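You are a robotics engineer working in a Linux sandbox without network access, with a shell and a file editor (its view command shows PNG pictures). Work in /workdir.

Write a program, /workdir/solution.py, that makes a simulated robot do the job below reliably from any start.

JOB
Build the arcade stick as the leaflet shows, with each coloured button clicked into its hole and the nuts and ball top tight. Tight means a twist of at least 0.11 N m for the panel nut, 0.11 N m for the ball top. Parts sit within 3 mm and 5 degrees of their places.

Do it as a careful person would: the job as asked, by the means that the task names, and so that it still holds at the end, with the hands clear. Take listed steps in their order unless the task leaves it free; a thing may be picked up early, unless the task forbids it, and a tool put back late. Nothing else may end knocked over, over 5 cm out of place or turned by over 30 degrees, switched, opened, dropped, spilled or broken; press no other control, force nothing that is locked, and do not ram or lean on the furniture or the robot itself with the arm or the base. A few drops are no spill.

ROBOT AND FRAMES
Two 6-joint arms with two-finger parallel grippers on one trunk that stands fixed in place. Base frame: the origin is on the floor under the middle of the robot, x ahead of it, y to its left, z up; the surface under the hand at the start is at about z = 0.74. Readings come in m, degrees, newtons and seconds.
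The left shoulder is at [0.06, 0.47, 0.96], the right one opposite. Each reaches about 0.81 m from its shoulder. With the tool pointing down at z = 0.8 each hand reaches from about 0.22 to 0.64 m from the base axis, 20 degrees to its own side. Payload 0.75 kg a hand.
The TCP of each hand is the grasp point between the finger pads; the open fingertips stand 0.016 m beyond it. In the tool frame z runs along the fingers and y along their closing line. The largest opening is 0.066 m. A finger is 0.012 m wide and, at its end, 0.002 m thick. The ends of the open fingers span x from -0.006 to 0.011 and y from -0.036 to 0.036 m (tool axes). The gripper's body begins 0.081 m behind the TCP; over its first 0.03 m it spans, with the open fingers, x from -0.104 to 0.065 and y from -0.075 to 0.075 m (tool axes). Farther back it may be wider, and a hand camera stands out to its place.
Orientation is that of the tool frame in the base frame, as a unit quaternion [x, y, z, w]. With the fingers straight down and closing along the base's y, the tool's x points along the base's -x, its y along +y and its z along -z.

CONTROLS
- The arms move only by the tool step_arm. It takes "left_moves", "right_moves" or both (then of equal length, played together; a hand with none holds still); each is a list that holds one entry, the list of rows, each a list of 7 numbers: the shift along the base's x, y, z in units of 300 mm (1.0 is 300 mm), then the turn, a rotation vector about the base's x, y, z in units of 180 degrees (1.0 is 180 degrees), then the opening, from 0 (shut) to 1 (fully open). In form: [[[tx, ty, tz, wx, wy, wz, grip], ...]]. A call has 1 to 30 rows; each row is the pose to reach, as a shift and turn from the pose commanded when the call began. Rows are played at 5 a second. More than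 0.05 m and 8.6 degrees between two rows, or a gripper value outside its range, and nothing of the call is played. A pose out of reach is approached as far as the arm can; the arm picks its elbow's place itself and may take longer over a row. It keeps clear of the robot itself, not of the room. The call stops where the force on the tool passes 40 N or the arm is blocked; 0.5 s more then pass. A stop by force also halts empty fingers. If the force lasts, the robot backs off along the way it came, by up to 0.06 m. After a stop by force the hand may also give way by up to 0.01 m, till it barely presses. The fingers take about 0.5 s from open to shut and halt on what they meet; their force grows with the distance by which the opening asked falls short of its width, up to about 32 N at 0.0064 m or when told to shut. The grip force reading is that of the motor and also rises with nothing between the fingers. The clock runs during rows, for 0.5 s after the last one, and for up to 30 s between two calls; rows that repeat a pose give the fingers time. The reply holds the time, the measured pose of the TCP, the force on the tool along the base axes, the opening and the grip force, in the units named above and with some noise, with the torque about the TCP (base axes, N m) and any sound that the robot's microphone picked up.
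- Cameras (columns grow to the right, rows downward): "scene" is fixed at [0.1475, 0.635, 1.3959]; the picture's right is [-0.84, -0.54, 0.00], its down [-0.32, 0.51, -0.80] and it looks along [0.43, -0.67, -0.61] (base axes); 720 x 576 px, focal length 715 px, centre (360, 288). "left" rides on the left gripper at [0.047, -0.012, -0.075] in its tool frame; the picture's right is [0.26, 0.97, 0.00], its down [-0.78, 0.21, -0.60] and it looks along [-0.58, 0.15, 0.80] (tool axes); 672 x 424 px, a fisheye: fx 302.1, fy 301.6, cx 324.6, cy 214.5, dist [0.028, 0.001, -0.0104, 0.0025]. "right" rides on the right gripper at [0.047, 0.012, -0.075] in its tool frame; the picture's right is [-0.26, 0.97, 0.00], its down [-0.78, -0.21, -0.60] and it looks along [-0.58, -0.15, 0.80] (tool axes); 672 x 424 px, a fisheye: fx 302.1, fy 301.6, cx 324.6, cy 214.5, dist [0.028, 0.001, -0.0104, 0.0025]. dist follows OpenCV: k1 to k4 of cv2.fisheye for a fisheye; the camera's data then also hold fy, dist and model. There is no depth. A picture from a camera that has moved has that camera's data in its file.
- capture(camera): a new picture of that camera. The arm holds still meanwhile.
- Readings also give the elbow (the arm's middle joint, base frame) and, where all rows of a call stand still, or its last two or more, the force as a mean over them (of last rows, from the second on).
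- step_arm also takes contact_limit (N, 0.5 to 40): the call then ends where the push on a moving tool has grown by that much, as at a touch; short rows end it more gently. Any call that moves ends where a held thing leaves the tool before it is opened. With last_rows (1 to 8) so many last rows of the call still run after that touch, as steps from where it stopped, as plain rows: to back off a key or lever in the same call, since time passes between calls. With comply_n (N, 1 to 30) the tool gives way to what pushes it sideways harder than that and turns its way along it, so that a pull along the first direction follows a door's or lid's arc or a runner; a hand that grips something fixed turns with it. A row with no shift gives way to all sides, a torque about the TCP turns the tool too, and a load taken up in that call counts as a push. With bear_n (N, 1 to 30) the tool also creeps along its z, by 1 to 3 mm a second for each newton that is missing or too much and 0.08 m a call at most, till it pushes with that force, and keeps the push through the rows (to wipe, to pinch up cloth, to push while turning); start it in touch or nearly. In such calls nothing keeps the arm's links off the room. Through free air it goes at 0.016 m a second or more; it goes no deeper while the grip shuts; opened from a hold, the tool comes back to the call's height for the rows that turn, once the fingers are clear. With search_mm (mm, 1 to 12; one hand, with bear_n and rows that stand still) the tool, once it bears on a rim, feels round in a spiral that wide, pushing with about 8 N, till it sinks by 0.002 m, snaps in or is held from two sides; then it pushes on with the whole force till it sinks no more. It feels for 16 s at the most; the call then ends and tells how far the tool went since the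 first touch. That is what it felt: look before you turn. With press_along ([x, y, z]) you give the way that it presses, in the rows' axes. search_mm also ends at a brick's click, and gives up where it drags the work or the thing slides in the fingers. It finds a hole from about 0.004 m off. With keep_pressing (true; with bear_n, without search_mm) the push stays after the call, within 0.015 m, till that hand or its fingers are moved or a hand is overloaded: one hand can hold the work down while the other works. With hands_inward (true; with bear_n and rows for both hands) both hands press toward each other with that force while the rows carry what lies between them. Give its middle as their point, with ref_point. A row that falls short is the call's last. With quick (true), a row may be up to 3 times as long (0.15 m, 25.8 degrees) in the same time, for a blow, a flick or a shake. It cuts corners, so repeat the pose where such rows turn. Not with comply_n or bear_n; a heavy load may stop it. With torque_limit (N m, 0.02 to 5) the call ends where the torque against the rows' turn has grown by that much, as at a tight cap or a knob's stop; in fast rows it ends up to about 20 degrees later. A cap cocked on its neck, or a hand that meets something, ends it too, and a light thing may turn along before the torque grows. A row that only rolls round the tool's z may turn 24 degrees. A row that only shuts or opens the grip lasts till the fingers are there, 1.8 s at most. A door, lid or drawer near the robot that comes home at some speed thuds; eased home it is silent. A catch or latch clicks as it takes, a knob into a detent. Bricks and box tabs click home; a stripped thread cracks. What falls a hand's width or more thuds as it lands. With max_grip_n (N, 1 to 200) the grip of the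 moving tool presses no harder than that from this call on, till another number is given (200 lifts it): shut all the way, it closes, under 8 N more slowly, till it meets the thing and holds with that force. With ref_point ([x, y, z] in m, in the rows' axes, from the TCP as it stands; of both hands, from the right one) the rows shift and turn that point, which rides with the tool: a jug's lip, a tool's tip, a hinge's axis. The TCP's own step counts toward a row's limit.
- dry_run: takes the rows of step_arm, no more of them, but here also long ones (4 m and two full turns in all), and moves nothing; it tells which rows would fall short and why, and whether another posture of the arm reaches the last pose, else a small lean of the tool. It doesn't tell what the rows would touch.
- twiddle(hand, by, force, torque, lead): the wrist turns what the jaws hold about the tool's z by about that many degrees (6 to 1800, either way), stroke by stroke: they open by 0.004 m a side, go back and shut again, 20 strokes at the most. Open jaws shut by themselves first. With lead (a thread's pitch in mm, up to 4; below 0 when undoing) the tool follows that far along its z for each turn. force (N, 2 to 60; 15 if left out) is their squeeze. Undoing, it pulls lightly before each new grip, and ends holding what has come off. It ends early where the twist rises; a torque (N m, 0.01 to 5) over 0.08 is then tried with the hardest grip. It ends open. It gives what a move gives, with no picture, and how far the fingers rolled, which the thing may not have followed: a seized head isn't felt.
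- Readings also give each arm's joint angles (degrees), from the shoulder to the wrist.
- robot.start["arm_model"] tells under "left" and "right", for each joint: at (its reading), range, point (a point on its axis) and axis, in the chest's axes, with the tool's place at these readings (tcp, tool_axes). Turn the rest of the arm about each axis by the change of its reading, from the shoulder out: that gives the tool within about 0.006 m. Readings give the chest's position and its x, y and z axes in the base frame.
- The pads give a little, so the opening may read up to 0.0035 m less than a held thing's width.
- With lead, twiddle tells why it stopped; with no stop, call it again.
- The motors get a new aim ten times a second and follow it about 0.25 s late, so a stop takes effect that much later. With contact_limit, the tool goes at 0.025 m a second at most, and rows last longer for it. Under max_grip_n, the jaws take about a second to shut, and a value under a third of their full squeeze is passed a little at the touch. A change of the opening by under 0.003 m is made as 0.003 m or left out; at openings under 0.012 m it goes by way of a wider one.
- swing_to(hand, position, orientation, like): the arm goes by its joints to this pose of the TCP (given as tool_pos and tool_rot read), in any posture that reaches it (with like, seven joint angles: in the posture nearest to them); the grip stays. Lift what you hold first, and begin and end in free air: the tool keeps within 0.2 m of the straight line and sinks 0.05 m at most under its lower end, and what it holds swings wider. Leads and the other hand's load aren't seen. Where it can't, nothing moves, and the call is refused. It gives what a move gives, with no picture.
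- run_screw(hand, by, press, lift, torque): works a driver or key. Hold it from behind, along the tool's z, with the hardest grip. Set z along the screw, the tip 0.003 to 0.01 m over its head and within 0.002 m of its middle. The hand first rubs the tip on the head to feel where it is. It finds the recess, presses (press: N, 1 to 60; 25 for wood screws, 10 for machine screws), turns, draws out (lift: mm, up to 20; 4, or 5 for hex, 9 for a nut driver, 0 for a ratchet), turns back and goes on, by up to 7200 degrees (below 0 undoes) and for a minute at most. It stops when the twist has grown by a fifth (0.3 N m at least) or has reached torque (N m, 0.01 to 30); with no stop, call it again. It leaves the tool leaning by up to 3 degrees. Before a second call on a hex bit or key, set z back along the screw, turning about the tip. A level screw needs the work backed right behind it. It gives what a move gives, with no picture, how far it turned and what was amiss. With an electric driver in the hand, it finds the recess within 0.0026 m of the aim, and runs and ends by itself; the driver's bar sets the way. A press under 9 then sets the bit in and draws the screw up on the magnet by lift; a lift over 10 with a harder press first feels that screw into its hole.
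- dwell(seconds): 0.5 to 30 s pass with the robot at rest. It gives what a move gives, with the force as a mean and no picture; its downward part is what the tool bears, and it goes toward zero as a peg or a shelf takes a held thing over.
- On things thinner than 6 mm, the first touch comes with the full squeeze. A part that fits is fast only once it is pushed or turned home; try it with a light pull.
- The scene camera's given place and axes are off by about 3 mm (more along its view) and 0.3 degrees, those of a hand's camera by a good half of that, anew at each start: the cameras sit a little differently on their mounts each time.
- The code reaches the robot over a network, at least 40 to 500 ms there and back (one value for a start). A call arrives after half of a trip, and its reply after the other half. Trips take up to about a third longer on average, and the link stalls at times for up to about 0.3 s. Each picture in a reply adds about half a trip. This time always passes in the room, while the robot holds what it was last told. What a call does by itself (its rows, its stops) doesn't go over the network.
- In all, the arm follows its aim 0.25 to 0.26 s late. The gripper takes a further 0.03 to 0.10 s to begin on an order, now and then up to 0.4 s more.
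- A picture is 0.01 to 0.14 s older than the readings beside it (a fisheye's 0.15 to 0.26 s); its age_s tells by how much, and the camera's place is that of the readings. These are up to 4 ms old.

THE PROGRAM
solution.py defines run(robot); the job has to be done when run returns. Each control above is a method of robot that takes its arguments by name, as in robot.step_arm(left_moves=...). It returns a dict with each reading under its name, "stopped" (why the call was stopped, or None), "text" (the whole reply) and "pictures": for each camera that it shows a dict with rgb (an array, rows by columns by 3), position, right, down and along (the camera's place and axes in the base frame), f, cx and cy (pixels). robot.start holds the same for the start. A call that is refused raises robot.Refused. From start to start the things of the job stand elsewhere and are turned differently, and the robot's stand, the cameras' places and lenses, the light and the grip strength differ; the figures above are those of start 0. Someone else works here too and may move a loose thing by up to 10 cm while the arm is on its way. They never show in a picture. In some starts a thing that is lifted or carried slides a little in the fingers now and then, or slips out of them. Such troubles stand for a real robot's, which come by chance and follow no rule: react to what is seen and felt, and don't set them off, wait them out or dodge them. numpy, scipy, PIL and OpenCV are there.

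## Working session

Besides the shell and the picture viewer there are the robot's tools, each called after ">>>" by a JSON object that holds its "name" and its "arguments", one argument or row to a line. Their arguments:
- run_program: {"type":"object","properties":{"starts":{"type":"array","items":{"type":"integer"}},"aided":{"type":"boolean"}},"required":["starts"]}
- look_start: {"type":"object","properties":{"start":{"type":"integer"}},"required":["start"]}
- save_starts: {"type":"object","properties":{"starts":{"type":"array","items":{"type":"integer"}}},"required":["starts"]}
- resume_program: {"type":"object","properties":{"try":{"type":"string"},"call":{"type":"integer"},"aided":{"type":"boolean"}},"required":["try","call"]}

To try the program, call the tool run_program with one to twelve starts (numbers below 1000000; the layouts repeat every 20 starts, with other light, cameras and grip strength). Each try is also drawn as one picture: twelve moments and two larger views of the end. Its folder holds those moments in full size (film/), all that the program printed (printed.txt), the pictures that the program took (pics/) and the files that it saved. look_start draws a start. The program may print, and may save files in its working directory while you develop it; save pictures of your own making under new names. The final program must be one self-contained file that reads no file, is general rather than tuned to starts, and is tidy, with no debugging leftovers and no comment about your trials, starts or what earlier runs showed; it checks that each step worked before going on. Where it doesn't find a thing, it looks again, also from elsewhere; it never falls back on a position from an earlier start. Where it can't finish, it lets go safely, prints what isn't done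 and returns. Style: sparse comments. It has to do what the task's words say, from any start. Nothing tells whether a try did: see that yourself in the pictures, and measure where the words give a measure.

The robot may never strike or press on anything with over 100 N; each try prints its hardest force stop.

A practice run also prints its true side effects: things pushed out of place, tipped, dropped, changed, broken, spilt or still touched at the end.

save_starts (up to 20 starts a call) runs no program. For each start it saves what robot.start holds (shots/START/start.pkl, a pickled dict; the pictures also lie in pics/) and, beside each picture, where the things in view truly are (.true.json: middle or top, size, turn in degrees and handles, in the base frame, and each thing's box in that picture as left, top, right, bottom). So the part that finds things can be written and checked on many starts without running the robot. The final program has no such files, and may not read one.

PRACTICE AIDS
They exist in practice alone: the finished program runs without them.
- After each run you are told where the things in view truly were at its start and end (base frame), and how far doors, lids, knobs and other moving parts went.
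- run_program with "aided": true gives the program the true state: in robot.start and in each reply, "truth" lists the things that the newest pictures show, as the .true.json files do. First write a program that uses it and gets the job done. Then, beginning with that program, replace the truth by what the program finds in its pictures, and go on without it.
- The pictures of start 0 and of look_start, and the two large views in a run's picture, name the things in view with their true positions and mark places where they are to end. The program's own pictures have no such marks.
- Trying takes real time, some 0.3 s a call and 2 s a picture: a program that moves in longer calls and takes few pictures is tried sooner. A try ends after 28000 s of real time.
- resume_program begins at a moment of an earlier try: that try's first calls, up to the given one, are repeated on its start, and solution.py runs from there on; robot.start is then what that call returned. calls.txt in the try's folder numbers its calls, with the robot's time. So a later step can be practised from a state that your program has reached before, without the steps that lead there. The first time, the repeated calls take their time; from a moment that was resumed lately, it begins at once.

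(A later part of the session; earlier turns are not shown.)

```bash
cd /workdir/dev; cat src/b_arm.py src/c_kit.py
```

```text
FINGER = np.array([(16, -1.5, 8.3, 0, 2.1), (-15, -13, 15.5, 3, 15.5), (-30, -18.5, 22.5, 4.6, 21),
                   (-42, -25.5, 32.5, 5, 24), (-58, -23.5, 29.5, 5, 25), (-78, -20.5, 25.5, 5, 25)]) * MM
MOUNT = frame((0.047, 0.012, -0.075), rot(EZ * 14.85 * DEG) @ rot(EY * -36.63 * DEG) @ rot(EZ * 90 * DEG))
LIMITS = np.array([(-100, 150), (-90, 67.5), (24, 165), (-150, 150), (12, 121), (-171, 171)]) * DEG
OPEN = 0.066


def finger_corners(width, side):
    return np.array([[(x, side * (y + width / 2), z) for x in (x0, x1) for y in (y0, y1)] for z, x0, x1, y0, y1 in FINGER])


def finger_shape(width):
    shape, w = Shape(), width / MM / 2
    for s in (1, -1):
        shape.line((5.25, s * w, 16), (-0.15, s * w, 16), 2.0)
        shape.line((8.65, s * (w + 2.9), 14.1), (14.55, s * (w + 15.5), -15))
        shape.line((-2.05, s * (w + 0.15), 14.2), (-18.05, s * (w + 4.6), -30))
    return shape


def tool_turn(way, lean, roll=0.0):
    """Tool axes for fingers that lean from straight down toward the heading; with no roll the camera is under them."""
    return rot(EZ * way) @ rot(EY * (np.pi - lean)) @ rot(EZ * roll)


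class Arm:
    """One arm: its kinematics, what pictures have taught about its errors, and moves that allow for its friction."""

    PRIOR = np.r_[np.array([1.0, 1.0, 1.0, 2.5, 2.5, 2.5]) * DEG, 7 * MM, 7 * MM, 4 * MM, [0.4 * DEG] * 2, [1 * MM] * 3, [0.2 * DEG] * 3]
    LOCAL = spread(0.6, 0.15)
    # What one push on the case may add to the variance of its place, and so to that of every pose found from it.
    CREEP = spread((0.7, 0.7, 0), (0, 0, 0.15))
    # A moving joint trails its aim by the sag, and by the band against its way.
    SAG = np.array([0, -1.3, -0.35, 0, -0.15, 0]) * DEG
    BAND = np.array([0.17, 0.88, 0.36, 0.1, 0.12, 0.13]) * DEG
    EXTRA = np.array([0.05, 0.6, 0.15, 0.2, 0.2, 0.2]) * DEG

    def __init__(self, robot, name):
        self.robot, self.name = robot, name
        self.side = 1 if name == 'right' else -1
        self.signs = np.array([self.side, 1, 1, self.side, 1, self.side])
        model = robot.start['arm_model'][name]
        shoulder, elbow, wrist = (np.array(model['point'][k]) for k in (1, 3, 5))
        self.shoulder = shoulder + np.round(robot.start['chest position'], 3)
        self.links = norm(elbow - shoulder), norm(wrist - elbow), norm(model['tcp'] - wrist)
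        out = level(self.side * model['at'][0] * DEG)
        self.crook = np.arctan2((elbow - shoulder) @ out, (elbow - shoulder)[2]) - model['at'][1] * DEG
        mirror = np.diag([1.0, self.side, 1, 1])
        self.mount = mirror @ MOUNT @ np.diag([self.side, 1.0, 1, 1])
        self.offsets, self.seen, self.creep = np.zeros(6), [], 0.0
        self.solve()
        self.sag, self.band = self.SAG.copy(), self.BAND.copy()
        self.opening, self.held, self.grasp = OPEN, None, None
        self.trim, self.trims, self.trimmed_at = np.zeros(6), 0, np.zeros(6)
        self.read(robot.start)
        self.aim, self.adrift = self.forward(self.q)[0], False

    def forward(self, q):
        """Tool pose and Jacobian."""
        yaw = rot(EZ * q[0])
        fore = yaw @ rot(EY * (q[1] + q[2]))
        elbow = self.shoulder + self.links[0] * yaw @ (np.sin(q[1] + self.crook), 0, np.cos(q[1] + self.crook))
        wrist = elbow + self.links[1] * fore[:, 2]
        hand = fore @ rot(EZ * q[3]) @ rot(EY * q[4])
        tcp = wrist + self.links[2] * hand[:, 2]
        axes = np.array([EZ, yaw[:, 1], yaw[:, 1], fore[:, 2], hand[:, 1], hand[:, 2]])
        places = np.array([self.shoulder, self.shoulder, elbow, wrist, wrist, wrist])
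        return frame(tcp, hand @ rot(EZ * q[5])), np.vstack([np.cross(axes, tcp - places).T, axes.T])

    def inverse(self, T):
        a, b, c = self.links
        w = T[:3, 3] - c * T[:3, 2] - self.shoulder
        d = min(norm(w), a + b - 1e-5)
        upper = angle(w, EZ) - np.arccos(np.clip((a * a + d * d - b * b) / (2 * a * d), -1, 1))
        fore = upper + np.pi - np.arccos(np.clip((a * a + b * b - d * d) / (2 * a * b), -1, 1))
        R = (rot(EZ * heading(w)) @ rot(EY * fore)).T @ T[:3, :3]
        return np.array([heading(w), upper - self.crook, fore - upper + self.crook, np.arctan2(R[1, 2], R[0, 2]),
                         np.arccos(np.clip(R[2, 2], -1, 1)), np.arctan2(R[2, 1], -R[2, 0])])

    def room(self, T):
        """How far the joints stay from their limits at this pose, in radians."""
        q = self.inverse(T) - self.offsets
        return np.minimum(q - LIMITS[:, 0], LIMITS[:, 1] - q).min()

    def basis(self, q):
        """The modelled pose, and how each of the arm's unknown errors would move it."""
        T, J = self.forward(q + self.offsets)
        tips = [np.r_[np.cross(e, T[:3, 3] - self.shoulder), e] for e in (EX, EY)]
        return T, np.c_[J, np.eye(6)[:, :3], np.transpose(tips), np.kron(np.eye(2), T[:3, :3])]

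    def nearness(self, q):
        return np.array([np.exp(-0.5 * (norm(q - s[0]) / 0.3) ** 2) for s in self.seen])

    def solve(self):
        """Gaussian regression of the tool poses seen in pictures on the joint readings."""
        n = len(self.seen)
        self.theta, self.alpha, self.creeps = np.zeros(len(self.PRIOR)), np.zeros((n, 6)), np.array([s[3] for s in self.seen])
        for _ in range(2 if n else 0):
            poses, F = zip(*[self.basis(q) for q, *_ in self.seen])
            self.F = np.vstack(F)
            mean = np.r_[-self.offsets, self.theta[6:] * 0]
            y = np.concatenate([gap(s[1], T) for s, T in zip(self.seen, poses)]) - self.F @ mean
            K = (self.F * self.PRIOR ** 2) @ self.F.T + np.kron([self.nearness(s[0]) for s in self.seen], self.LOCAL)
            K += np.kron(np.minimum.outer(self.creeps, self.creeps), self.CREEP)
            for i, s in enumerate(self.seen):
                K[6 * i:6 * i + 6, 6 * i:6 * i + 6] += s[2] + spread(0.15, 0.03) * min(n - i, 6)
            self.gain = np.linalg.inv(K)
            self.alpha = (self.gain @ y).reshape(n, 6)
            self.theta = mean + self.PRIOR ** 2 * (self.F.T @ self.alpha.ravel())
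            self.offsets = self.offsets + self.theta[:6]
            self.theta[:6] = 0

    def learn(self, pose, cov):
        self.seen = [s for s in self.seen if norm(s[0] - self.q) > 0.03 or np.trace(s[2]) < 0.3 * np.trace(cov)]
        self.seen.append((self.q.copy(), pose, cov, self.creep))
        if len(self.seen) > 60:
            self.seen.pop(int(np.argmax([self.nearness(s[0]).sum() for s in self.seen[:-12]])))
        self.solve()
        odd = [a @ np.linalg.solve(self.gain[6 * i:6 * i + 6, 6 * i:6 * i + 6], a) for i, a in enumerate(self.alpha)]
        if len(odd) > 4 and max(odd[:-1]) > max(30, odd[-1]):
            note('odd', np.argmax(odd[:-1]), max(odd[:-1]))
            self.seen.pop(int(np.argmax(odd[:-1])))
            self.solve()

    def error(self, q):
        T, F = self.basis(q)
        return T, F @ self.theta + self.LOCAL @ (self.nearness(q) @ self.alpha) + self.CREEP @ (self.creeps @ self.alpha)

    def doubt(self):
        F = self.basis(self.q)[1]
        cov = (F * self.PRIOR ** 2) @ F.T + self.LOCAL + self.creep * self.CREEP
        if self.seen:
            k = (F * self.PRIOR ** 2) @ self.F.T + np.kron(self.nearness(self.q), self.LOCAL) + np.kron(self.creeps, self.CREEP)
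            cov = cov - k @ self.gain @ k.T
        return cov + spread(0.4, 0.1)

    @property
    def pose(self):
        return moved(*self.error(self.q))

    @property
    def at(self):
        return self.pose[:3, 3]

    def joints(self, T):
        """The readings at which the tool truly stands at T."""
        q = self.inverse(T) - self.offsets
        for _ in range(2):
            q = self.inverse(moved(T, -self.error(q)[1])) - self.offsets
        return q

    def read(self, reply):
        self.reply = reply
        name = self.name
        q = np.delete(reply[name + '_joint angles'], 2) * self.signs * DEG
        told = frame(reply[name + '_tool_pos'], Rotation.from_quat(reply[name + '_tool_rot']).as_matrix())
        T, J = self.forward(q)
        weight = np.linalg.inv(spread(0.05, 0.05))
        self.q = q + np.linalg.solve(J.T @ weight @ J + np.eye(6) / (0.035 * DEG) ** 2, J.T @ weight @ gap(told, T))
        self.width = reply[name + '_gripper_width']
        self.force = np.array(reply.get(name + '_mean force', reply[name + '_wrist_force']))
        if self.held:
            self.held.pose = self.pose @ self.grasp

    def send(self, aims, width=None, **options):
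        """Plays the commanded poses, adding rows where a step is too long."""
        rows, last = [], self.aim
        self.opening = self.opening if width is None else width
        for T in aims:
            d = gap(T, last)
            n = int(max(norm(d[:3]) / 0.047, norm(d[3:]) / (8.3 * DEG))) + 1
            rows += [moved(last, d * k / n) for k in range(1, n + 1)]
            last = T
        while rows:
            part, rows = rows[:30], rows[30:]
            moves = [[*(gap(T, self.aim) / np.repeat([0.3, np.pi], 3)).tolist(), float(np.clip(self.opening / OPEN, 0, 1))] for T in part]
            reply = self.robot.step_arm(**{self.name + '_moves': [moves]}, **options)
            self.aim = part[-1]
            self.read(reply)
            if reply['stopped'] or 'out of reach' in reply['text']:
                self.aim, self.adrift = self.drive(self.q, 0), True
                raise Trouble(f"the {self.name} hand did not get through: {reply['stopped'] or 'out of reach'}")

    def drive(self, q, way):
        """The command that brings the joints to q when they come the given ways."""
        return self.forward(q + self.sag + self.band * way)[0]

    def follow(self, path, width=None, rest=True, free=True, wait=False, **options):
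        """Leads the joints along a path at the edge of their friction bands; at rest they are left in the middle."""
        aims, way = [self.aim] * 2 * wait, np.zeros(6)
        for q, last in zip(path, [self.q] + list(path)):
            way = np.clip(way + (q - last) / (0.02 * DEG), -1, 1)
            aims.append(self.drive(q, way))
        far = np.abs(path[-1] - self.q) > 1.5 * DEG
        self.send(aims + aims[-1:] * 2 + [self.drive(path[-1], 0)] * rest, width, **options)
        if free:
            miss = far * np.clip(path[-1] - self.q, -0.5 * DEG, 0.5 * DEG)
            self.sag += 0.15 * miss
            self.band = np.maximum(self.band + 0.1 * miss * way, 0.5 * self.BAND)

    def settle(self, T, within=0.4 * MM, points=((0, 0, 0),), tries=5):
        """Comes down to T again and again along one short way, trimmed by the misses, till the points on the tool are there."""
        q = self.joints(T)
        lead = 5 * MM * EZ + 1.5 * MM * level(q[0] + np.pi / 2)
        way = np.sign(q - self.joints(shifted(T, lead)))
        if norm(q - self.trimmed_at) > 0.08:
            self.trim, self.trims = np.zeros(6), 0
        self.trimmed_at = q
        for k in range(tries):
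            aim = moved(self.drive(q, way), self.trim)
            back = self.forward(self.inverse(shifted(aim, lead)) - way * (2 * self.band + self.EXTRA))[0]
            self.send([back, back] + [shifted(aim, lead * s) for s in (1, 0.6, 0.25, 0, 0)])
            miss, off = gap(T, self.pose), apply(T, points) - apply(self.pose, points)
            note('settle', k, mmdeg(miss), off.mean(0) * 1e3)
            if norm(miss[:3]) > 12 * MM:
                break
            self.trims += 1
            self.trim = self.trim + miss * max(0.3, 1 / self.trims)
            if norm(off[:, :2], axis=1).max() < within and abs(miss[2]) < 1.5 * MM and norm(miss[3:]) < 1 * DEG:
                return True
        return False

    def nudged(self, d, pivot=None):
        """The command that moves the tool by d from where the last one took it, its joints going on the ways they came."""
        return self.forward(self.inverse(self.aim) + self.joints(moved(self.pose, d, pivot)) - self.joints(self.pose))[0]

    def sink(self, z, give=3 * MM, step=4 * MM):
        """Lowers a settled tool to the height z, or till it lags by `give`; tells how far above z it stays."""
        lag = 0
        while self.at[2] - z > 0.5 * MM and lag < give:
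            before = self.at[2]
            drop = np.clip(before - z, MM, step)
            self.send([self.nudged(np.r_[-drop * s * EZ, 0, 0, 0]) for s in (0.5, 1, 1)])
            lag = 0.85 * lag + drop - (before - self.at[2])
            note('sink', self.at * 1e3, 'lag %.1f' % (lag * 1e3), self.force)
        return self.at[2] - z

    def line(self, T, speed, start=None):
        start = self.pose if start is None else start
        d = gap(T, start)
        n = int(max(norm(d[:3]) / speed / 0.2, norm(d[3:]) / (6 * DEG))) + 1
        ease = [k / n for k in range(1, n)] + ([1 - 0.3 / n] if n > 1 else []) + [1]
        return [self.joints(moved(start, d * s)) for s in ease]

    def move(self, T, speed=0.1, **options):
        self.follow(self.line(T, speed), **options)

    def arc(self, T, start):
        """A path by the joints; for free air."""
        start = self.joints(start)
        d = self.joints(T) - start
        n = int(max(np.abs(d * (2.5, 2.5, 1.5, 1, 1, 1)).max() / (7 * DEG), 1)) + 1
        return [start + d * (0.5 * s + 0.25 - 0.25 * np.cos(np.pi * s)) for s in np.arange(1, n + 1) / n]

    def within_reach(self, T):
        """T, drawn toward the shoulder as far as the elbow needs."""
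        wrist = T[:3, 3] - self.links[2] * T[:3, 2] - self.shoulder
        return shifted(T, -unit(wrist * (1, 1, 0)) * max(0, norm(wrist) - 0.588) * 1.05)

    def jaws(self, width, force=None, rows=2):
        self.send([self.aim] * rows, width, **({'max_grip_n': force} if force else {}))

    def take_over(self, T):
        """An absolute move, after which the commanded pose is known exactly."""
        self.read(self.robot.swing_to(hand=self.name, position=T[:3, 3].tolist(),
                                      orientation=Rotation.from_matrix(T[:3, :3]).as_quat().tolist()))
        self.aim, self.adrift = T, False

    def picture(self):
        return self.robot.capture(camera=self.name)['pictures'][self.name]

    def view(self):
        view = View(self.picture(), self.pose @ self.mount)
        view.tool, view.width = self.pose, self.width
        mask = np.zeros(view.free.shape, np.uint8)
        for side in (1, -1):
            corners = apply(view.tool, finger_corners(self.width, side))
            for V in np.concatenate([corners[:-1], corners[1:]], 1):
                between = V[:, None, None] + (V[:, None] - V[:, None, None]) * np.linspace(0, 1, 4)[:, None]
                cv2.fillConvexPoly(mask, cv2.convexHull(np.round(view.project(between.reshape(-1, 3))).astype(np.int32)), 1)
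        view.free &= cv2.dilate(mask, np.ones((7, 7), np.uint8)) == 0
        return view

    def find_mount(self, shots):
        """Fits the camera's place on the hand to the fingertips in (picture, opening) shots."""
        views = [View(picture, self.mount) for picture, _ in shots]
        sets = [finger_shape(width).edges(EZ) for _, width in shots]
        pivot, cov = self.mount[:3, 3], spread(2.0, 0.15)
        starts, step = guesses(views, sets, pivot, cov, 4)
        fit = max((Fit(views, sets, pivot, cov, d, (6, 4, 3, 2, 2)) for d in starts), key=lambda f: f.merit)
        if fit.share > 0.4:
            self.mount = inv(moved(np.eye(4), fit.d, pivot)) @ self.mount
        return fit


TABLE, MAT, RIM = 0.740, 0.750, 0.800
STUDS = [(x, y) for y in (-104, 104) for x in (-64, 64)]
HOLES = [(u, v - 38 * near) for near in (0, 1) for u, v in ((-14, 20), (20, 32), (56, 32), (92, 26))]
COLOURS = ['blue', 'red', 'yellow', 'white', 'white', 'yellow', 'blue', 'red']
TRAY_HOLES = [(x, y) for y in (-182, -236, -290) for x in (-41, 11, 63) if (x, y) != (-41, -290)]
POCKET = (2, 70)
POSTS = [(-48, 8), (-48, -68)]


def case_shape():
    s = Shape()
    x, y, wall, top, floor = 77.9, 117.9, 3.8, 800, 758
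    s.outline((-x, x), (-y, y), top, 13)
    quarter = [(x - wall, 92.1), (52.1, 92.1), (52.1, y - wall)]
    inner = [(a * p[0], b * p[1]) for a, b in ((1, 1), (-1, 1), (-1, -1), (1, -1)) for p in quarter[::a * b]]
    s.loop(inner, top)
    s.loop(inner, floor)
    for a in (1, -1):
        s.solid((a * x, a * (x - wall)), (13 - y, y - 13), (750, top))
        s.solid((13 - x, x - 13), (a * y, a * (y - wall)), (750, top))
        s.solid((POCKET[0] + a * 22.6, POCKET[0] + a * 25.5), (POCKET[1] - 25.5, POCKET[1] + 25.5), (floor, 772))
        s.solid((POCKET[0] - 25.5, POCKET[0] + 25.5), (POCKET[1] + a * 22.6, POCKET[1] + a * 25.5), (floor, 772))
        s.line((-78.5, a * 30.2, 772), (-78.5, a * 30.2, 785.2), 0.7)
        s.line((-78.5, -30.2, 778.6 + a * 6.6), (-78.5, 30.2, 778.6 + a * 6.6), 0.7)
        for b in (1, -1):
            s.solid((a * 52.1, a * (x - wall)), (b * 92.1, b * (y - wall)), (750, top))
            s.line((a * 52.1, b * 92.1, floor), (a * 52.1, b * 92.1, top), 0.4)
            s.drum(13, (750, top), (a * (x - 13), b * (y - 13)), (0, 0), 0)
    s.solid((wall - x, x - wall), (wall - y, y - wall), (750, floor))
    for half, z in itertools.product((22.6, 25.5), (floor, 772)):
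        s.outline((POCKET[0] - half, POCKET[0] + half), (POCKET[1] - half, POCKET[1] + half), z, 0, 0.8)
    for at in STUDS:
        s.drum(2.8, (top, 809.3), at, (0, 0), 0.5)
        s.circle((*at, 810), 2.1, 0.5)
    for at in POSTS:
        s.drum(3.9, (floor, 764), at, (0.6, 0.6), 0.6)
    return s


def bench_shape():
    s = Shape()
    s.outline((-204.5, 94.5), (-329.6, 329.6), 749.7)
    s.solid((-204.5, 94.5), (-329.6, 329.6), (740, 749.7))
    s.outline((-62.1, 84.2), (-311.3, -159), 755, 0, 0.7)
    s.solid((-62.1, 84.2), (-311.3, -159), (750, 755))
    return s


def room_shape():
    """The table, the leaflet's easel and the nests, as far as the hands must mind them."""
    s = Shape()
    s.solid((-260, 500), (-700, 700), (700, 740))
    s.solid((-150, 200), (350, 600), (740, 800))
    for k in range(4):
        s.solid((108 + 22 * k, 400), (-260, 260), (740, 800 + 60 * k))
    for x, y in itertools.product((-171, -129), (65, 115)):
        s.solid((x - 4, x + 4), (y - 3, y + 3), (750, 764))
    s.drum(10, (750, 760), (-167, -165))
    for at in ((-163, -100), (-163, -235)):
        s.drum(3, (750, 762), at)
    return s


def panel_shape():
    s = Shape()
    s.outline((-118, 118), (-78, 78), 3, 13.5)
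    s.outline((-118, 118), (-78, 78), 0, 13.5, 0.4)
    s.solid((-118, 118), (-65, 65), (0, 3))
    s.solid((-105, 105), (-78, 78), (0, 3))
    for at in HOLES:
        s.circle((*at, 3), 14.9)
    s.circle((-70, 2, 3), 10.8)
    for x, y in STUDS:
        s.circle((y, x, 3), 3.4)
        s.drum(13.5, (0, 3), (y, x), (0, 0), 0)
    return s


def board_shape():
    s = Shape()
    s.outline((-20, 20), (-45, 45), 1.6, 1)
    s.solid((-20, 20), (-45, 45), (0, 1.6))
    for k in (1, -1):
        s.circle((0, k * 38, 1.6), 2.05)
        s.box((k * 11.4, k * 18.6), (-16, 28), (1.6, 8.9))
    s.box((6, 18), (-42, -26), (1.6, 11.7))
    s.box((-5, 5), (3, 13), (1.6, 2.6), 0.5)
    return s


def joystick_shape():
    s = Shape()
    s.box((-35, 35), (-27, 27), (38.4, 40))
    s.box((-21.2, 21.2), (-21.2, 21.2), (3.4, 38.4))
    s.box((-21.8, 21.8), (-21.8, 21.8), (0, 3.4))
    s.drum(8.2, (40, 43), rims=(0.5, 1))
    s.drum(4.5, (43, 78.7), rims=(0, 0.6))
    s.drum(3, (80.2, 87.3), rims=(0.4, 0.4))
    s.circle((0, 0, 88), 2.4, 0.6)
    return s


def button_shape():
    s = Shape()
    s.drum(9.8, (0, 7.5), rims=(0.5, 0), weight=0.5)
    s.drum(14.3, (7.5, 24.2), rims=(1, 0))
    s.drum(16.5, (24.2, 26), rims=(0, 0), weight=0)
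    s.circle((0, 0, 25), 16.65)
    s.drum(12.1, (26, 29.5), rims=(0.5, 0.4), weight=0.5)
    return s


def nut_shape():
    s = Shape()
    s.drum(9, (0, 2), rims=(0, 0), weight=0)
    s.drum(10.9, (2, 12.3))
    return s


def ring_shape(outer, inner, height):
    s = Shape()
    s.drum(outer, (0, height), rims=(height > 3, 1))
    s.circle((0, 0, height), inner, 0.6)
    return s


def ball_shape():
    s = Shape()
    s.balls.append((np.array([0, 0, 15.5]) * MM, 17.5 * MM))
    return s


SHAPES = {'joystick': joystick_shape(), 'board': board_shape(), 'panel': panel_shape(), 'nut': nut_shape(),
          'button': button_shape(), 'sleeve': ring_shape(6.2, 4.7, 35.5), 'washer': ring_shape(18.9, 7, 1.6), 'ball': ball_shape()}
```

```bash
cd /workdir/dev; cat src/d_plan.py src/e_find.py src/f_cell.py
```

```text
PAD = np.array([3, 0, 12]) * MM
# Round parts: the width between the pads, and the height on the axis at which they grip.
PINCH = {'joystick': (9, 62), 'nut': (22, 9.5), 'button': (33, 25), 'sleeve': (13, 28), 'washer': (38, 1), 'ball': (35, 15.5)}


def hand_points(width, side):
    """Points on the gripper, and the room that each should keep."""
    z = np.array([16, 13, 10, 6, 2, -3, -9, -15, -22, -30, -42, -58, -78]) * MM
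    x0, x1, y0, y1 = (np.interp(-z, -FINGER[:, 0], FINGER[:, k]) for k in (1, 2, 3, 4))
    fingers = np.vstack([np.c_[x, s * (y + width / 2), z] for x in (x0, (x0 + x1) / 2, x1) for y in (y0, y1) for s in (1, -1)])
    ring = np.array([level(a) for a in np.arange(8) * np.pi / 4])
    body = np.vstack([list(itertools.product((-22, 0, 22), range(-72, 73, 12), (-80,))),
                      list(itertools.product((-22, 22), (-75, 75), (-100,))),
                      list(itertools.product((-122, -100, -75, -48), (-25, 0, 25), (-88, -130))),
                      (53, 14 * side, -83) + 14 * np.vstack([ring, 0.7 * (ring + EZ), EZ]),
                      *[35 * ring - h * EZ for h in (110, 140, 170)]]) * MM
    return np.vstack([fingers, body]), np.r_[np.zeros(len(fingers)), np.full(len(body), 4 * MM)]


def clearance(arm, poses, width, things):
    P, room = hand_points(width, arm.side)
    P, room = np.vstack([apply(T, P) for T in poses]), np.tile(room, len(poses))
    least = 1.0
    for thing in things:
        Q = apply(inv(thing.pose), P)
        near = ((Q > thing.shape.bounds[0] - 0.012) & (Q < thing.shape.bounds[1] + 0.012)).all(1)
        if near.any():
            least = min(least, (thing.shape.distance(Q[near]) - room[near]).min())
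    return least


class Grip:
    """The tool's pose in a part's frame, and the part's width between the pads."""

    def __init__(self, point, R, width, cost=0.0):
        self.pose, self.width, self.cost = frame(np.array(point) * MM - R @ PAD, R), width * MM, cost


def grips(kind, leans=range(0, 61, 5)):
    """Groups of grips; those of a group differ only by a symmetry of the part."""
    styles = [(lean * DEG, roll) for lean in leans for roll in (0, np.pi) if lean or not roll]
    if kind == 'board':
        spots = [((12, -34, 9.5), 12), ((15, -8, 8), 7.2), ((15, 8, 8), 7.2)]
        return [[Grip(at, tool_turn(way, lean, roll), width, 0.2 * (width < 10))]
                for at, width in spots for way in (np.pi / 2, -np.pi / 2) for lean, roll in styles]
    if kind == 'panel':
        webs = [(np.array(HOLES[a]), np.array(HOLES[b])) for a, b in ((0, 5), (0, 4))]
        return [[Grip((*(a + b) / 2, 1.5), tool_turn(heading(b - a) + way, lean, roll), norm(b - a) - 26, 0.2 * (norm(b - a) < 40))]
                for a, b in webs for way in (np.pi / 2, -np.pi / 2) for lean, roll in styles]
    width, height = PINCH[kind]
    rounds = [[Grip((0, 0, height), tool_turn(way * DEG, lean, roll), width) for way in range(0, 360, 10)] for lean, roll in styles]
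    return [group[k::18] for group in rounds for k in range(18)] if kind == 'joystick' else rounds


def strain(arm, T):
    """A cost for how awkward the pose is; infinite where it or the way down to it is out of reach."""
    if norm(T[:3, 3] - arm.links[2] * T[:3, 2] - arm.shoulder) > 0.61:
        return np.inf
    room = min(arm.room(T), arm.room(shifted(T, 0.05 * EZ)))
    if room < 1 * DEG:
        return np.inf
    q = arm.inverse(T)
    return angle(T[:3, 2], -EZ) ** 2 + 0.6 * np.exp(-room / (8 * DEG)) + 0.03 * q[5] ** 2 + 0.05 * q[3] ** 2


def easiest(arm, poses, width, things, limit=np.inf):
    """The cost and index of the easiest pose that keeps clear of the things."""
    costs = np.array([strain(arm, T) for T in poses])
    best = limit, None
    for k in np.argsort(costs):
        if costs[k] >= best[0]:
            break
        room = clearance(arm, [shifted(poses[k], h * EZ) for h in (0, 0.012, 0.03)], width, things)
        cost = costs[k] + 1.5 * np.exp(-room / MM) if room > 0.3 * MM else np.inf
        if cost < best[0]:
            best = cost, k
    return best


def plan(arms, part, goal, things, groups):
    """The arm and grip that take the part to the goal most easily, as (cost, arm, grip); None if there is none."""
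    options = []
    for arm, group in itertools.product(arms, groups):
        ends = [[pose @ grip.pose for grip in group] for pose in (part.pose, goal)]
        bound = group[0].cost + sum(min(strain(arm, T) for T in poses) for poses in ends)
        if bound < np.inf:
            options.append((bound, arm, group, ends))
    best = None
    for bound, arm, group, (picks, places) in sorted(options, key=lambda o: o[0]):
        if best and bound > best[0]:
            break
        first, k = easiest(arm, picks, group[0].width + 9 * MM, things)
        if k is not None:
            cost = group[0].cost + first + easiest(arm, places, group[0].width + 4 * MM, things)[0]
            if cost < (best[0] if best else np.inf):
                best = cost, arm, group[k]
    return best


def sweep(arm, part, things, leans=range(0, 56, 5)):
    """The longest stroke about an upright part's axis, as its grips in clockwise order."""
    width, height = PINCH[part.kind]
    out, best = heading(part.at - arm.shoulder), (0, [])
    for lean, roll in itertools.product(leans, (0, np.pi)):
        runs = [[]]
        for a in range(90, -91, -5):
            grip = Grip((0, 0, height), tool_turn(out + a * DEG, lean * DEG, roll), width)
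            T = frame(part.at) @ grip.pose
            if min(arm.room(T), arm.room(shifted(T, 0.03 * EZ))) > 3 * DEG and clearance(arm, [T], grip.width + 9 * MM, things) > MM:
                runs[-1].append(grip)
            else:
                runs.append([])
        run = max(runs, key=len)
        merit = np.sqrt(len(run)) - 0.065 * lean - 0.2 * bool(roll)
        best = max(best, (merit, run), key=lambda b: b[0])
    return best[1]


def viewpoint(arm, target, distance, lean, roll, twist, things):
    """The reachable pose, nearest to the angles wished for, that shows the target beyond the fingertips."""
    sight = arm.mount[:3, 3] + distance * unit(np.array([-0.26, -0.07 * arm.side, 1]))
    angles = np.array(list(itertools.product(range(0, 66, 5), range(-180, 180, 15), range(-60, 61, 15))))
    wish = (wrap(angles - (lean, roll * arm.side, twist * arm.side), 360) / (12, 60, 40)) ** 2
    for lean, roll, twist in angles[np.argsort(wish.sum(1))] * DEG:
        R = tool_turn(heading(target - arm.shoulder) + twist, lean, roll)
        T = frame(target - R @ sight, R)
        if arm.room(T) > 4 * DEG and arm.room(shifted(T, 0.02 * EZ)) > DEG and clearance(arm, [T], OPEN, things) > 0.01:
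            return T
    raise Trouble(f'the {arm.name} hand cannot look there')


TINTS = {'button': ('red', 'yellow', 'blue', 'white'), 'ball': ('red',), 'nut': ('white', 'black'), 'sleeve': ('black',)}
TILTS = {'button': range(0, 181, 18), 'nut': range(0, 181, 18), 'sleeve': (0, 30, 60, 75, 90), 'washer': (0, 15, 30), 'ball': (0,),
         'joystick': (0, 15, 32, 70, 95, 120), 'board': (0, 15), 'panel': (0, 8)}


def grid(*axes):
    return np.stack(np.meshgrid(*axes, indexing='ij'), -1).reshape(-1, len(axes))


def find_kit(picture):
    """The pose of the case on its mat, from the scene camera; None if it does not show."""
    view = View(picture, frame(picture['position'], np.transpose([picture['right'], picture['down'], picture['along']])))
    kit = [Thing('fixed', shape, frame()) for shape in (case_shape(), bench_shape())]
    offsets = grid(*[np.arange(-0.08, 0.08, 0.005)] * 2, [0])
    found = []
    for x, y, yaw in itertools.product((0.42, 0.58), (-0.16, 0, 0.16), np.arange(-30, 31, 3) * DEG):
        pose = frame((x, y, 0), rot(EZ * yaw))
        score = scan([view], [t.put(pose) for t in kit], offsets, 3, count=150)[0]
        found.append((score.max(), shifted(pose, offsets[score.argmax()])))
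    pose = max(found, key=lambda f: f[0])[1]
    fit = align([view], [t.put(pose) for t in kit], spread((5, 5, 3), (0.3, 0.3, 2)), pivot=pose[:3, 3] + MAT * EZ)
    if not fit or fit.share < 0.25:
        return None
    pose = moved(pose, fit.d, fit.pivot)
    return frame(apply(pose, MAT * EZ) * (1, 1, 0), rot(EZ * heading(pose[:3, 0])))


def ground(P, things):
    """The height of the highest level block under each point."""
    z = np.full(len(P), TABLE)
    for thing in things:
        Q = apply(inv(thing.pose), P)[:, :2]
        drums = [((x - r, y - r), (x + r, y + r, top)) for x, y, r, _, top in thing.shape.drums]
        for low, high in thing.shape.boxes + drums if thing.axis[2] > 0.99 else ():
            z = np.maximum(z, ((Q > low[:2]) & (Q < high[:2])).all(1) * (high[2] + thing.at[2]))
    return z


def resting(thing, things):
    """The thing, raised or lowered till it rests on the others."""
    P = apply(thing.pose, thing.shape.skin)
    return thing.put(shifted(thing.pose, (ground(P, things) - P[:, 2]).max() * EZ))


def blobs(views, known, P):
    """The places on the grid P where the views agree on a clump of edges that the known things do not explain."""
    shape, P = P.shape[:2], P.reshape(-1, 3).copy()
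    P[:, 2] = ground(P, [t for t in known if t.kind in ('case', 'bench', 'panel')]) + 0.012
    total, count = np.zeros((2, len(P)))
    for view in views:
        size, way = view.edge_field()
        for u, v in np.round(view.project(seen_edges(view, [t for t in known if len(t.shape.P) or t.shape.balls])[0])).astype(int):
            size[max(v - 3, 0):v + 4, max(u - 3, 0):u + 4] = 0
        plain, c, s = (cv2.GaussianBlur(size * k, (0, 0), 9) for k in (1, np.cos(way), np.sin(way)))
        uv = view.project(P)
        seen = view.shows(uv) & (norm(P - view.eye, axis=1) < 0.4)
        total += seen * np.log(view.sample(plain - np.hypot(c, s), uv.reshape(*shape, 2)).ravel() + 0.01)
        count += seen
    value = ndimage.gaussian_filter((np.exp(total / np.maximum(count, 1)) * (count > 1)).reshape(shape), 1.5)
    peaks = np.nonzero(((value == ndimage.maximum_filter(value, 5)) & (value > 0.04)).ravel())[0]
    return P[peaks[np.argsort(-value.ravel()[peaks])]]


def best_views(views, place, size, known, count=4):
    """The views that show the place best, from different sides."""
    P = place + size * grid((-0.4, 0, 0.4), (-0.4, 0, 0.4), (0, 0.4))
    worth = []
    for view in views:
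        seen = view.shows(view.project(P))
        for thing in known:
            seen &= ~thing.hides(P, view.eye, -2 * MM) | (thing.distance(P) < 0)
        worth.append(seen.mean() ** 2 / max(norm(place - view.eye), 0.15) ** 1.5)
    worth, chosen = np.array(worth), []
    while len(chosen) < count and worth.max() > 1.0:
        chosen.append(views[worth.argmax()])
        worth *= [1 - np.exp(-(angle(v.eye - place, chosen[-1].eye - place) / (20 * DEG)) ** 2) * (0.7 + 0.3 * (v is chosen[-1])) for v in views]
    return chosen


def turns(kind, tilts):
    """Orientations of a part, spread evenly over these tilts in degrees."""
    spins = {'joystick': range(0, 180, 15), 'board': range(0, 360, 12), 'panel': range(0, 360, 4)}.get(kind, (0,))
    return [rot(level(way) * tilt * DEG) @ rot(EZ * spin * DEG) for tilt in tilts for spin in spins
            for way in np.linspace(0, 2 * np.pi, max(1, round(20 * np.sin(tilt * DEG))), endpoint=False)]


def tint(P, views, known):
    """The name of the colour that the pictures show at these points."""
    pixels = []
    for view in views:
        uv = view.project(P)
        seen = view.shows(uv)
        for thing in known:
            seen &= ~thing.hides(P, view.eye, MM)
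        white = np.percentile(view.rgb[::8, ::8][view.free[::8, ::8]], 80, axis=0)
        pixels.append(view.sample(view.rgb, uv[None])[0][seen] / white)
    r, g, b = np.vstack(pixels).T
    shares = {'red': r > 1.6 * np.maximum(g, b) + 0.05, 'yellow': (g > 1.5 * b + 0.05) & (r > 0.8 * g) & (r < 1.6 * g), 'blue': b > 1.5 * r + 0.08}
    shares = {name: mask.sum() / (len(r) + 1) for name, mask in shares.items()}
    name = max(shares, key=shares.get)
    return name if shares[name] > 0.35 else 'black' if (r + g + b < 0.9).sum() > 0.6 * len(r) else 'white'


def polish(part, views, known, cov):
    """A copy of the part, fitted to the pictures and with its colour; None if it cannot be what they show."""
    near = [t for t in known if t.kind != 'room' and t.distance(part.middle[None])[0] < part.size + 0.05]
    fit = align(views, [part], cov, near, part.middle, 2)
    if not fit:
        return None
    part = part.put(moved(part.pose, fit.d, fit.pivot))
    part.merit, part.share = fit.matched - 0.3 * fit.count, fit.matched / (fit.count + 15)
    if part.kind in TINTS:
        part.colour = tint(part.middle + 0.7 * (apply(part.pose, part.shape.skin) - part.middle), views, near)
    return part if part.colour in TINTS.get(part.kind, [None]) else None


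def hunt(kind, place, views, known, tilts):
    """The part of this kind that fits the pictures best near the place, or None."""
    part = Thing(kind, SHAPES[kind], frame())
    small = part.size < 0.05
    step, reach = (3 * MM, 4) if small else (6 * MM, round(0.4 * part.size / (6 * MM)))
    side = step * np.arange(-reach, reach + 1)
    offsets = grid(side, side, (-0.01, -0.005, 0, 0.005) if small else (-0.007, 0.002))
    near = [t for t in known if t.kind != 'room' and t.distance(place[None])[0] < part.size]
    found = []
    for R in turns(kind, tilts):
        guess = resting(part.put(frame(place - R @ part.middle, R)), known)
        score, weight = scan(views, [guess], offsets, 2 if small else 4, near, 40 if small else 60)
        found.append((score.max() / np.sqrt(weight + 1), guess.put(shifted(guess.pose, offsets[score.argmax()]))))
    found = sorted(found, key=lambda f: -f[0])[:1 + 2 * (len(tilts) > 1)]
    fits = [polish(guess, views, known, spread(0.7 * step / MM, (6, 6, 5) if max(tilts) else (2, 2, 5))) for _, guess in found]
    return max(filter(None, fits), key=lambda p: p.merit, default=None)


def find_parts(views, known, wanted, area):
    """Looks in the area, a grid of places, for parts of the wanted kinds: first upright ones, then tumbled ones."""
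    found, wanted = [], list(wanted)
    for tumbled, least, count in ((False, 0.47, 40), (True, 0.33, 8)):
        for group in (('button', 'nut', 'sleeve', 'washer', 'ball'), ('panel',), ('board',), ('joystick',)):
            kinds, pool, tried = [kind for kind in group if kind in wanted], [], []
            size = 0.4 * max(SHAPES[group[0]].bounds[1] - SHAPES[group[0]].bounds[0])
            for place in blobs(views, known + found, area) if kinds else ():
                if any(norm((place - other)[:2]) < size for other in tried) or any(p.distance(place[None])[0] < 0 for p in found):
                    continue
                tried.append(place)
                shown = best_views(views, place, 2.5 * size, known + found, 4 - tumbled)
                if len(shown) > 1:
                    colour = tint(place + grid(*[(-0.005, 0, 0.005)] * 3), shown, [])
                    likely = [kind for kind in kinds if colour in ('black', 'white') or colour in TINTS.get(kind, [colour])]
                    fits = [hunt(kind, place, shown, known + found, TILTS[kind] if tumbled else (0,)) for kind in likely]
                    pool += sorted(filter(None, fits), key=lambda p: p.merit)[-1:]
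                    note('blob', place, colour, pool[-1:])
                sure = [p.kind for p in pool if p.share > 0.5 and (tumbled or p.kind != 'ball')]
                if len(tried) >= count or all(sure.count(kind) >= wanted.count(kind) for kind in kinds):
                    break
            for part in sorted(pool, key=lambda p: -p.share):
                if part.share > least and part.kind in wanted and not any(overlap(part, p) for p in found):
                    if tumbled or part.kind != 'ball' or 'button' not in kinds:
                        found.append(part)
                        wanted.remove(part.kind)
    return found


def overlap(a, b):
    return min(a.distance(apply(b.pose, b.shape.skin)).min(), b.distance(apply(a.pose, a.shape.skin)).min(), a.distance(b.middle[None])[0]) < -3 * MM


SQUEEZE = {'joystick': 32, 'board': 25, 'panel': 32, 'nut': 20, 'button': 15, 'sleeve': 12, 'washer': 6, 'ball': 20}


class Cell:
    """The two arms, and what is known of the things before them."""

    def __init__(self, robot):
        self.robot = robot
        self.arms = self.left, self.right = Arm(robot, 'left'), Arm(robot, 'right')
        self.case, self.bench = Thing('case', case_shape(), frame()), Thing('bench', bench_shape(), frame())
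        self.room = Thing('room', room_shape(), frame())
        self.parts = []

    def place(self, x, y, z):
        """A point given in mm of the kit."""
        return apply(self.bench.pose, np.array([x, y, z]) * MM)

    def glance(self, arm, target, distance=0.24, lean=0, roll=0, twist=0):
        self.travel(arm, viewpoint(arm, target, distance, lean, roll, twist, self.obstacles()), OPEN)
        return self.look(arm)

    def prepare(self):
        """Finds the kit, and teaches each arm where its camera sits and how far off its readings are."""
        pose = find_kit(self.robot.start['pictures']['scene'])
        for arm in self.arms:
            arm.take_over(self.home(arm))
        if pose is None:
            pose = find_kit(self.robot.capture(camera='scene')['pictures']['scene'])
        if pose is None:
            raise Trouble('the case is not in sight')
        self.case.pose = self.bench.pose = self.room.pose = pose
        views = []
        for arm in self.arms:
            s = arm.side
            self.travel(arm, viewpoint(arm, self.place(-90, -160 * s, 750), 0.24, 10, 0, 0, self.obstacles()))
            shots = []
            for width in (0.025, 0.06):
                arm.jaws(width)
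                shots.append((arm.picture(), arm.width))
            note('mount', arm.find_mount(shots).share)
            for y, distance, lean, roll, twist in ((-50, 0.24, 10, 0, 0), (-30, 0.19, 30, 150, 0), (-110, 0.2, 0, -70, 0),
                                                   (0, 0.2, 35, 0, 0), (-90, 0.19, 0, 60, 0)):
                views.append(self.glance(arm, self.place(0, y * s, 790), distance, lean, roll, twist))
        return views

    def obstacles(self, but=None):
        return [self.case, self.bench, self.room] + [part for part in self.parts if part is not but]

    @staticmethod
    def home(arm):
        return frame(arm.shoulder + (0.30, 0.05 * arm.side, 0.02), tool_turn(0.2 * arm.side, 0))

    def look(self, arm, free=True):
        """Takes a picture and finds from the kit in it where the hand truly is; the arm learns from it if it hangs free."""
        view = arm.view()
        marks = [self.case, self.bench] + [p for p in self.parts if p.kind == 'panel' and p.fitted]
        fit = align([view], marks, 2 * arm.doubt() + spread(1.5, 0.35), [p for p in self.parts if p not in marks], arm.at, 6)
        view.sure = bool(fit and fit.share > 0.5 and fit.matched > 50)
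        view.maps.clear()
        note('look', arm, view, fit)
        if view.sure and not free:
            view.pose = inv(moved(np.eye(4), fit.d, fit.pivot)) @ view.pose
        elif view.sure:
            arm.learn(inv(moved(np.eye(4), fit.unbiased, fit.pivot)) @ view.tool,
                      np.linalg.inv(0.4 * fit.info + np.linalg.inv(spread(30, 10))))
            arm.read(arm.reply)
            view.tool, view.pose = arm.pose, arm.pose @ arm.mount
        return view

    def refit(self, part, views, cov, least=0.3):
        """Corrects the part's pose from the pictures; False if it is not seen there."""
        middle = apply(part.pose, sum(part.shape.bounds) / 2)
        fit = align(views, [part], cov, self.obstacles(part), middle)
        note('refit', part, views, fit)
        if not fit or fit.share < least:
            return False
        part.pose = moved(part.pose, fit.d, middle)
        return True

    def lowest(self, arm, T):
        points = hand_points(arm.width, arm.side)[0]
        if arm.held:
            points = np.vstack([points, apply(arm.grasp, list(itertools.product(*np.transpose(arm.held.shape.bounds))))])
        return apply(T, points)[:, 2].min()

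    def travel(self, arm, T, width=None):
        """Goes to T over everything on the bench."""
        for other in self.arms:
            if other is not arm and norm(other.at - self.home(other)[:3, 3]) > 0.03:
                self.park(other)
        self.fly(arm, T, width)

    def park(self, arm):
        self.fly(arm, self.home(arm))

    def fly(self, arm, T, width=None):
        tops = [apply(p.pose, p.shape.bounds)[:, 2].max() for p in self.parts if p is not arm.held]
        clear, start = max([0.84] + tops) + 0.012, arm.pose
        for extra in (0, 0.02, 0.05):
            up, over = (arm.within_reach(shifted(P, max(0, clear + extra - self.lowest(arm, P)) * EZ)) for P in (start, T))
            arc = arm.arc(over, up)
            if min(self.lowest(arm, moved(*arm.error(q))) for q in arc) > clear - 0.004:
                break
        arm.follow(arm.line(up, 0.12), rest=False)
        arm.follow(arc + arm.line(T, 0.1, over), width)

    def check_grasp(self, arm, view):
        """Measures how the part sits in the fingers."""
        part, R = arm.held, np.kron(np.eye(2), arm.pose[:3, :3])
        if not self.refit(part, [view], R @ spread((1.5, 0.5, 1.5), (1.0, 2.5, 1.5)) @ R.T, 0.25):
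            return False
        arm.grasp = inv(arm.pose) @ part.pose
        return True

    def pick(self, part, arm, grip):
        top = (part.shape.bounds[1][2] - apply(grip.pose, PAD)[2]) * part.axis[2]
        hover = max(top, 0) + 0.022
        self.travel(arm, shifted(part.pose @ grip.pose, hover * EZ), grip.width + 9 * MM)
        part.fitted = False
        self.refit(part, [self.look(arm)], spread((3, 3, 0.3), (0.3, 0.3, 2)))
        T = part.pose @ grip.pose
        arm.settle(shifted(T, (hover - 0.012) * EZ), 1.0 * MM, [PAD], 3)
        held_up = arm.sink(T[2, 3], step=6 * MM)
        note('at pick', arm, T, held_up)
        arm.jaws(0, SQUEEZE[part.kind], 6)
        arm.held, arm.grasp = part, inv(arm.pose) @ part.pose
        note('shut', arm, grip)
        arm.move(shifted(arm.pose, 0.025 * EZ), 0.04)
        self.check_grasp(arm, self.look(arm))

    def seat(self, arm, goal, mouth, within, points):
        """Lowers the held part into a close fit that begins `mouth` above its goal; the points on it have to match."""
        part, blocked = arm.held, 0
        for k in range(24):
            aim = shifted(goal, 0.4 * MM * np.sqrt(max(blocked - 1, 0)) * level(2.4 * blocked))
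            arm.settle(shifted(aim @ inv(arm.grasp), (mouth + 2 * MM) * EZ), within, apply(arm.grasp, points), 8)
            self.check_grasp(arm, self.look(arm))
            off = norm((apply(part.pose, points) - apply(aim, points))[:, :2], axis=1).max()
            note('seat', k, 'off %.2f' % (off * 1e3), mmdeg(gap(part.pose, goal)))
            if off > 1.5 * within and k % 3 < 2:
                continue
            left = arm.sink((goal @ inv(arm.grasp))[2, 3] - MM, step=3 * MM)
            note('sunk', left * 1e3, mmdeg(gap(part.pose, goal)))
            if left < 0.5 * mouth:
                return True
            blocked += 1
        return False

    def release(self, arm, room=5 * MM):
        part, arm.held = arm.held, None
        arm.jaws(arm.width + room, rows=4)
        arm.move(arm.within_reach(shifted(arm.pose, 0.035 * EZ)), 0.05, free=False)
        return part
```

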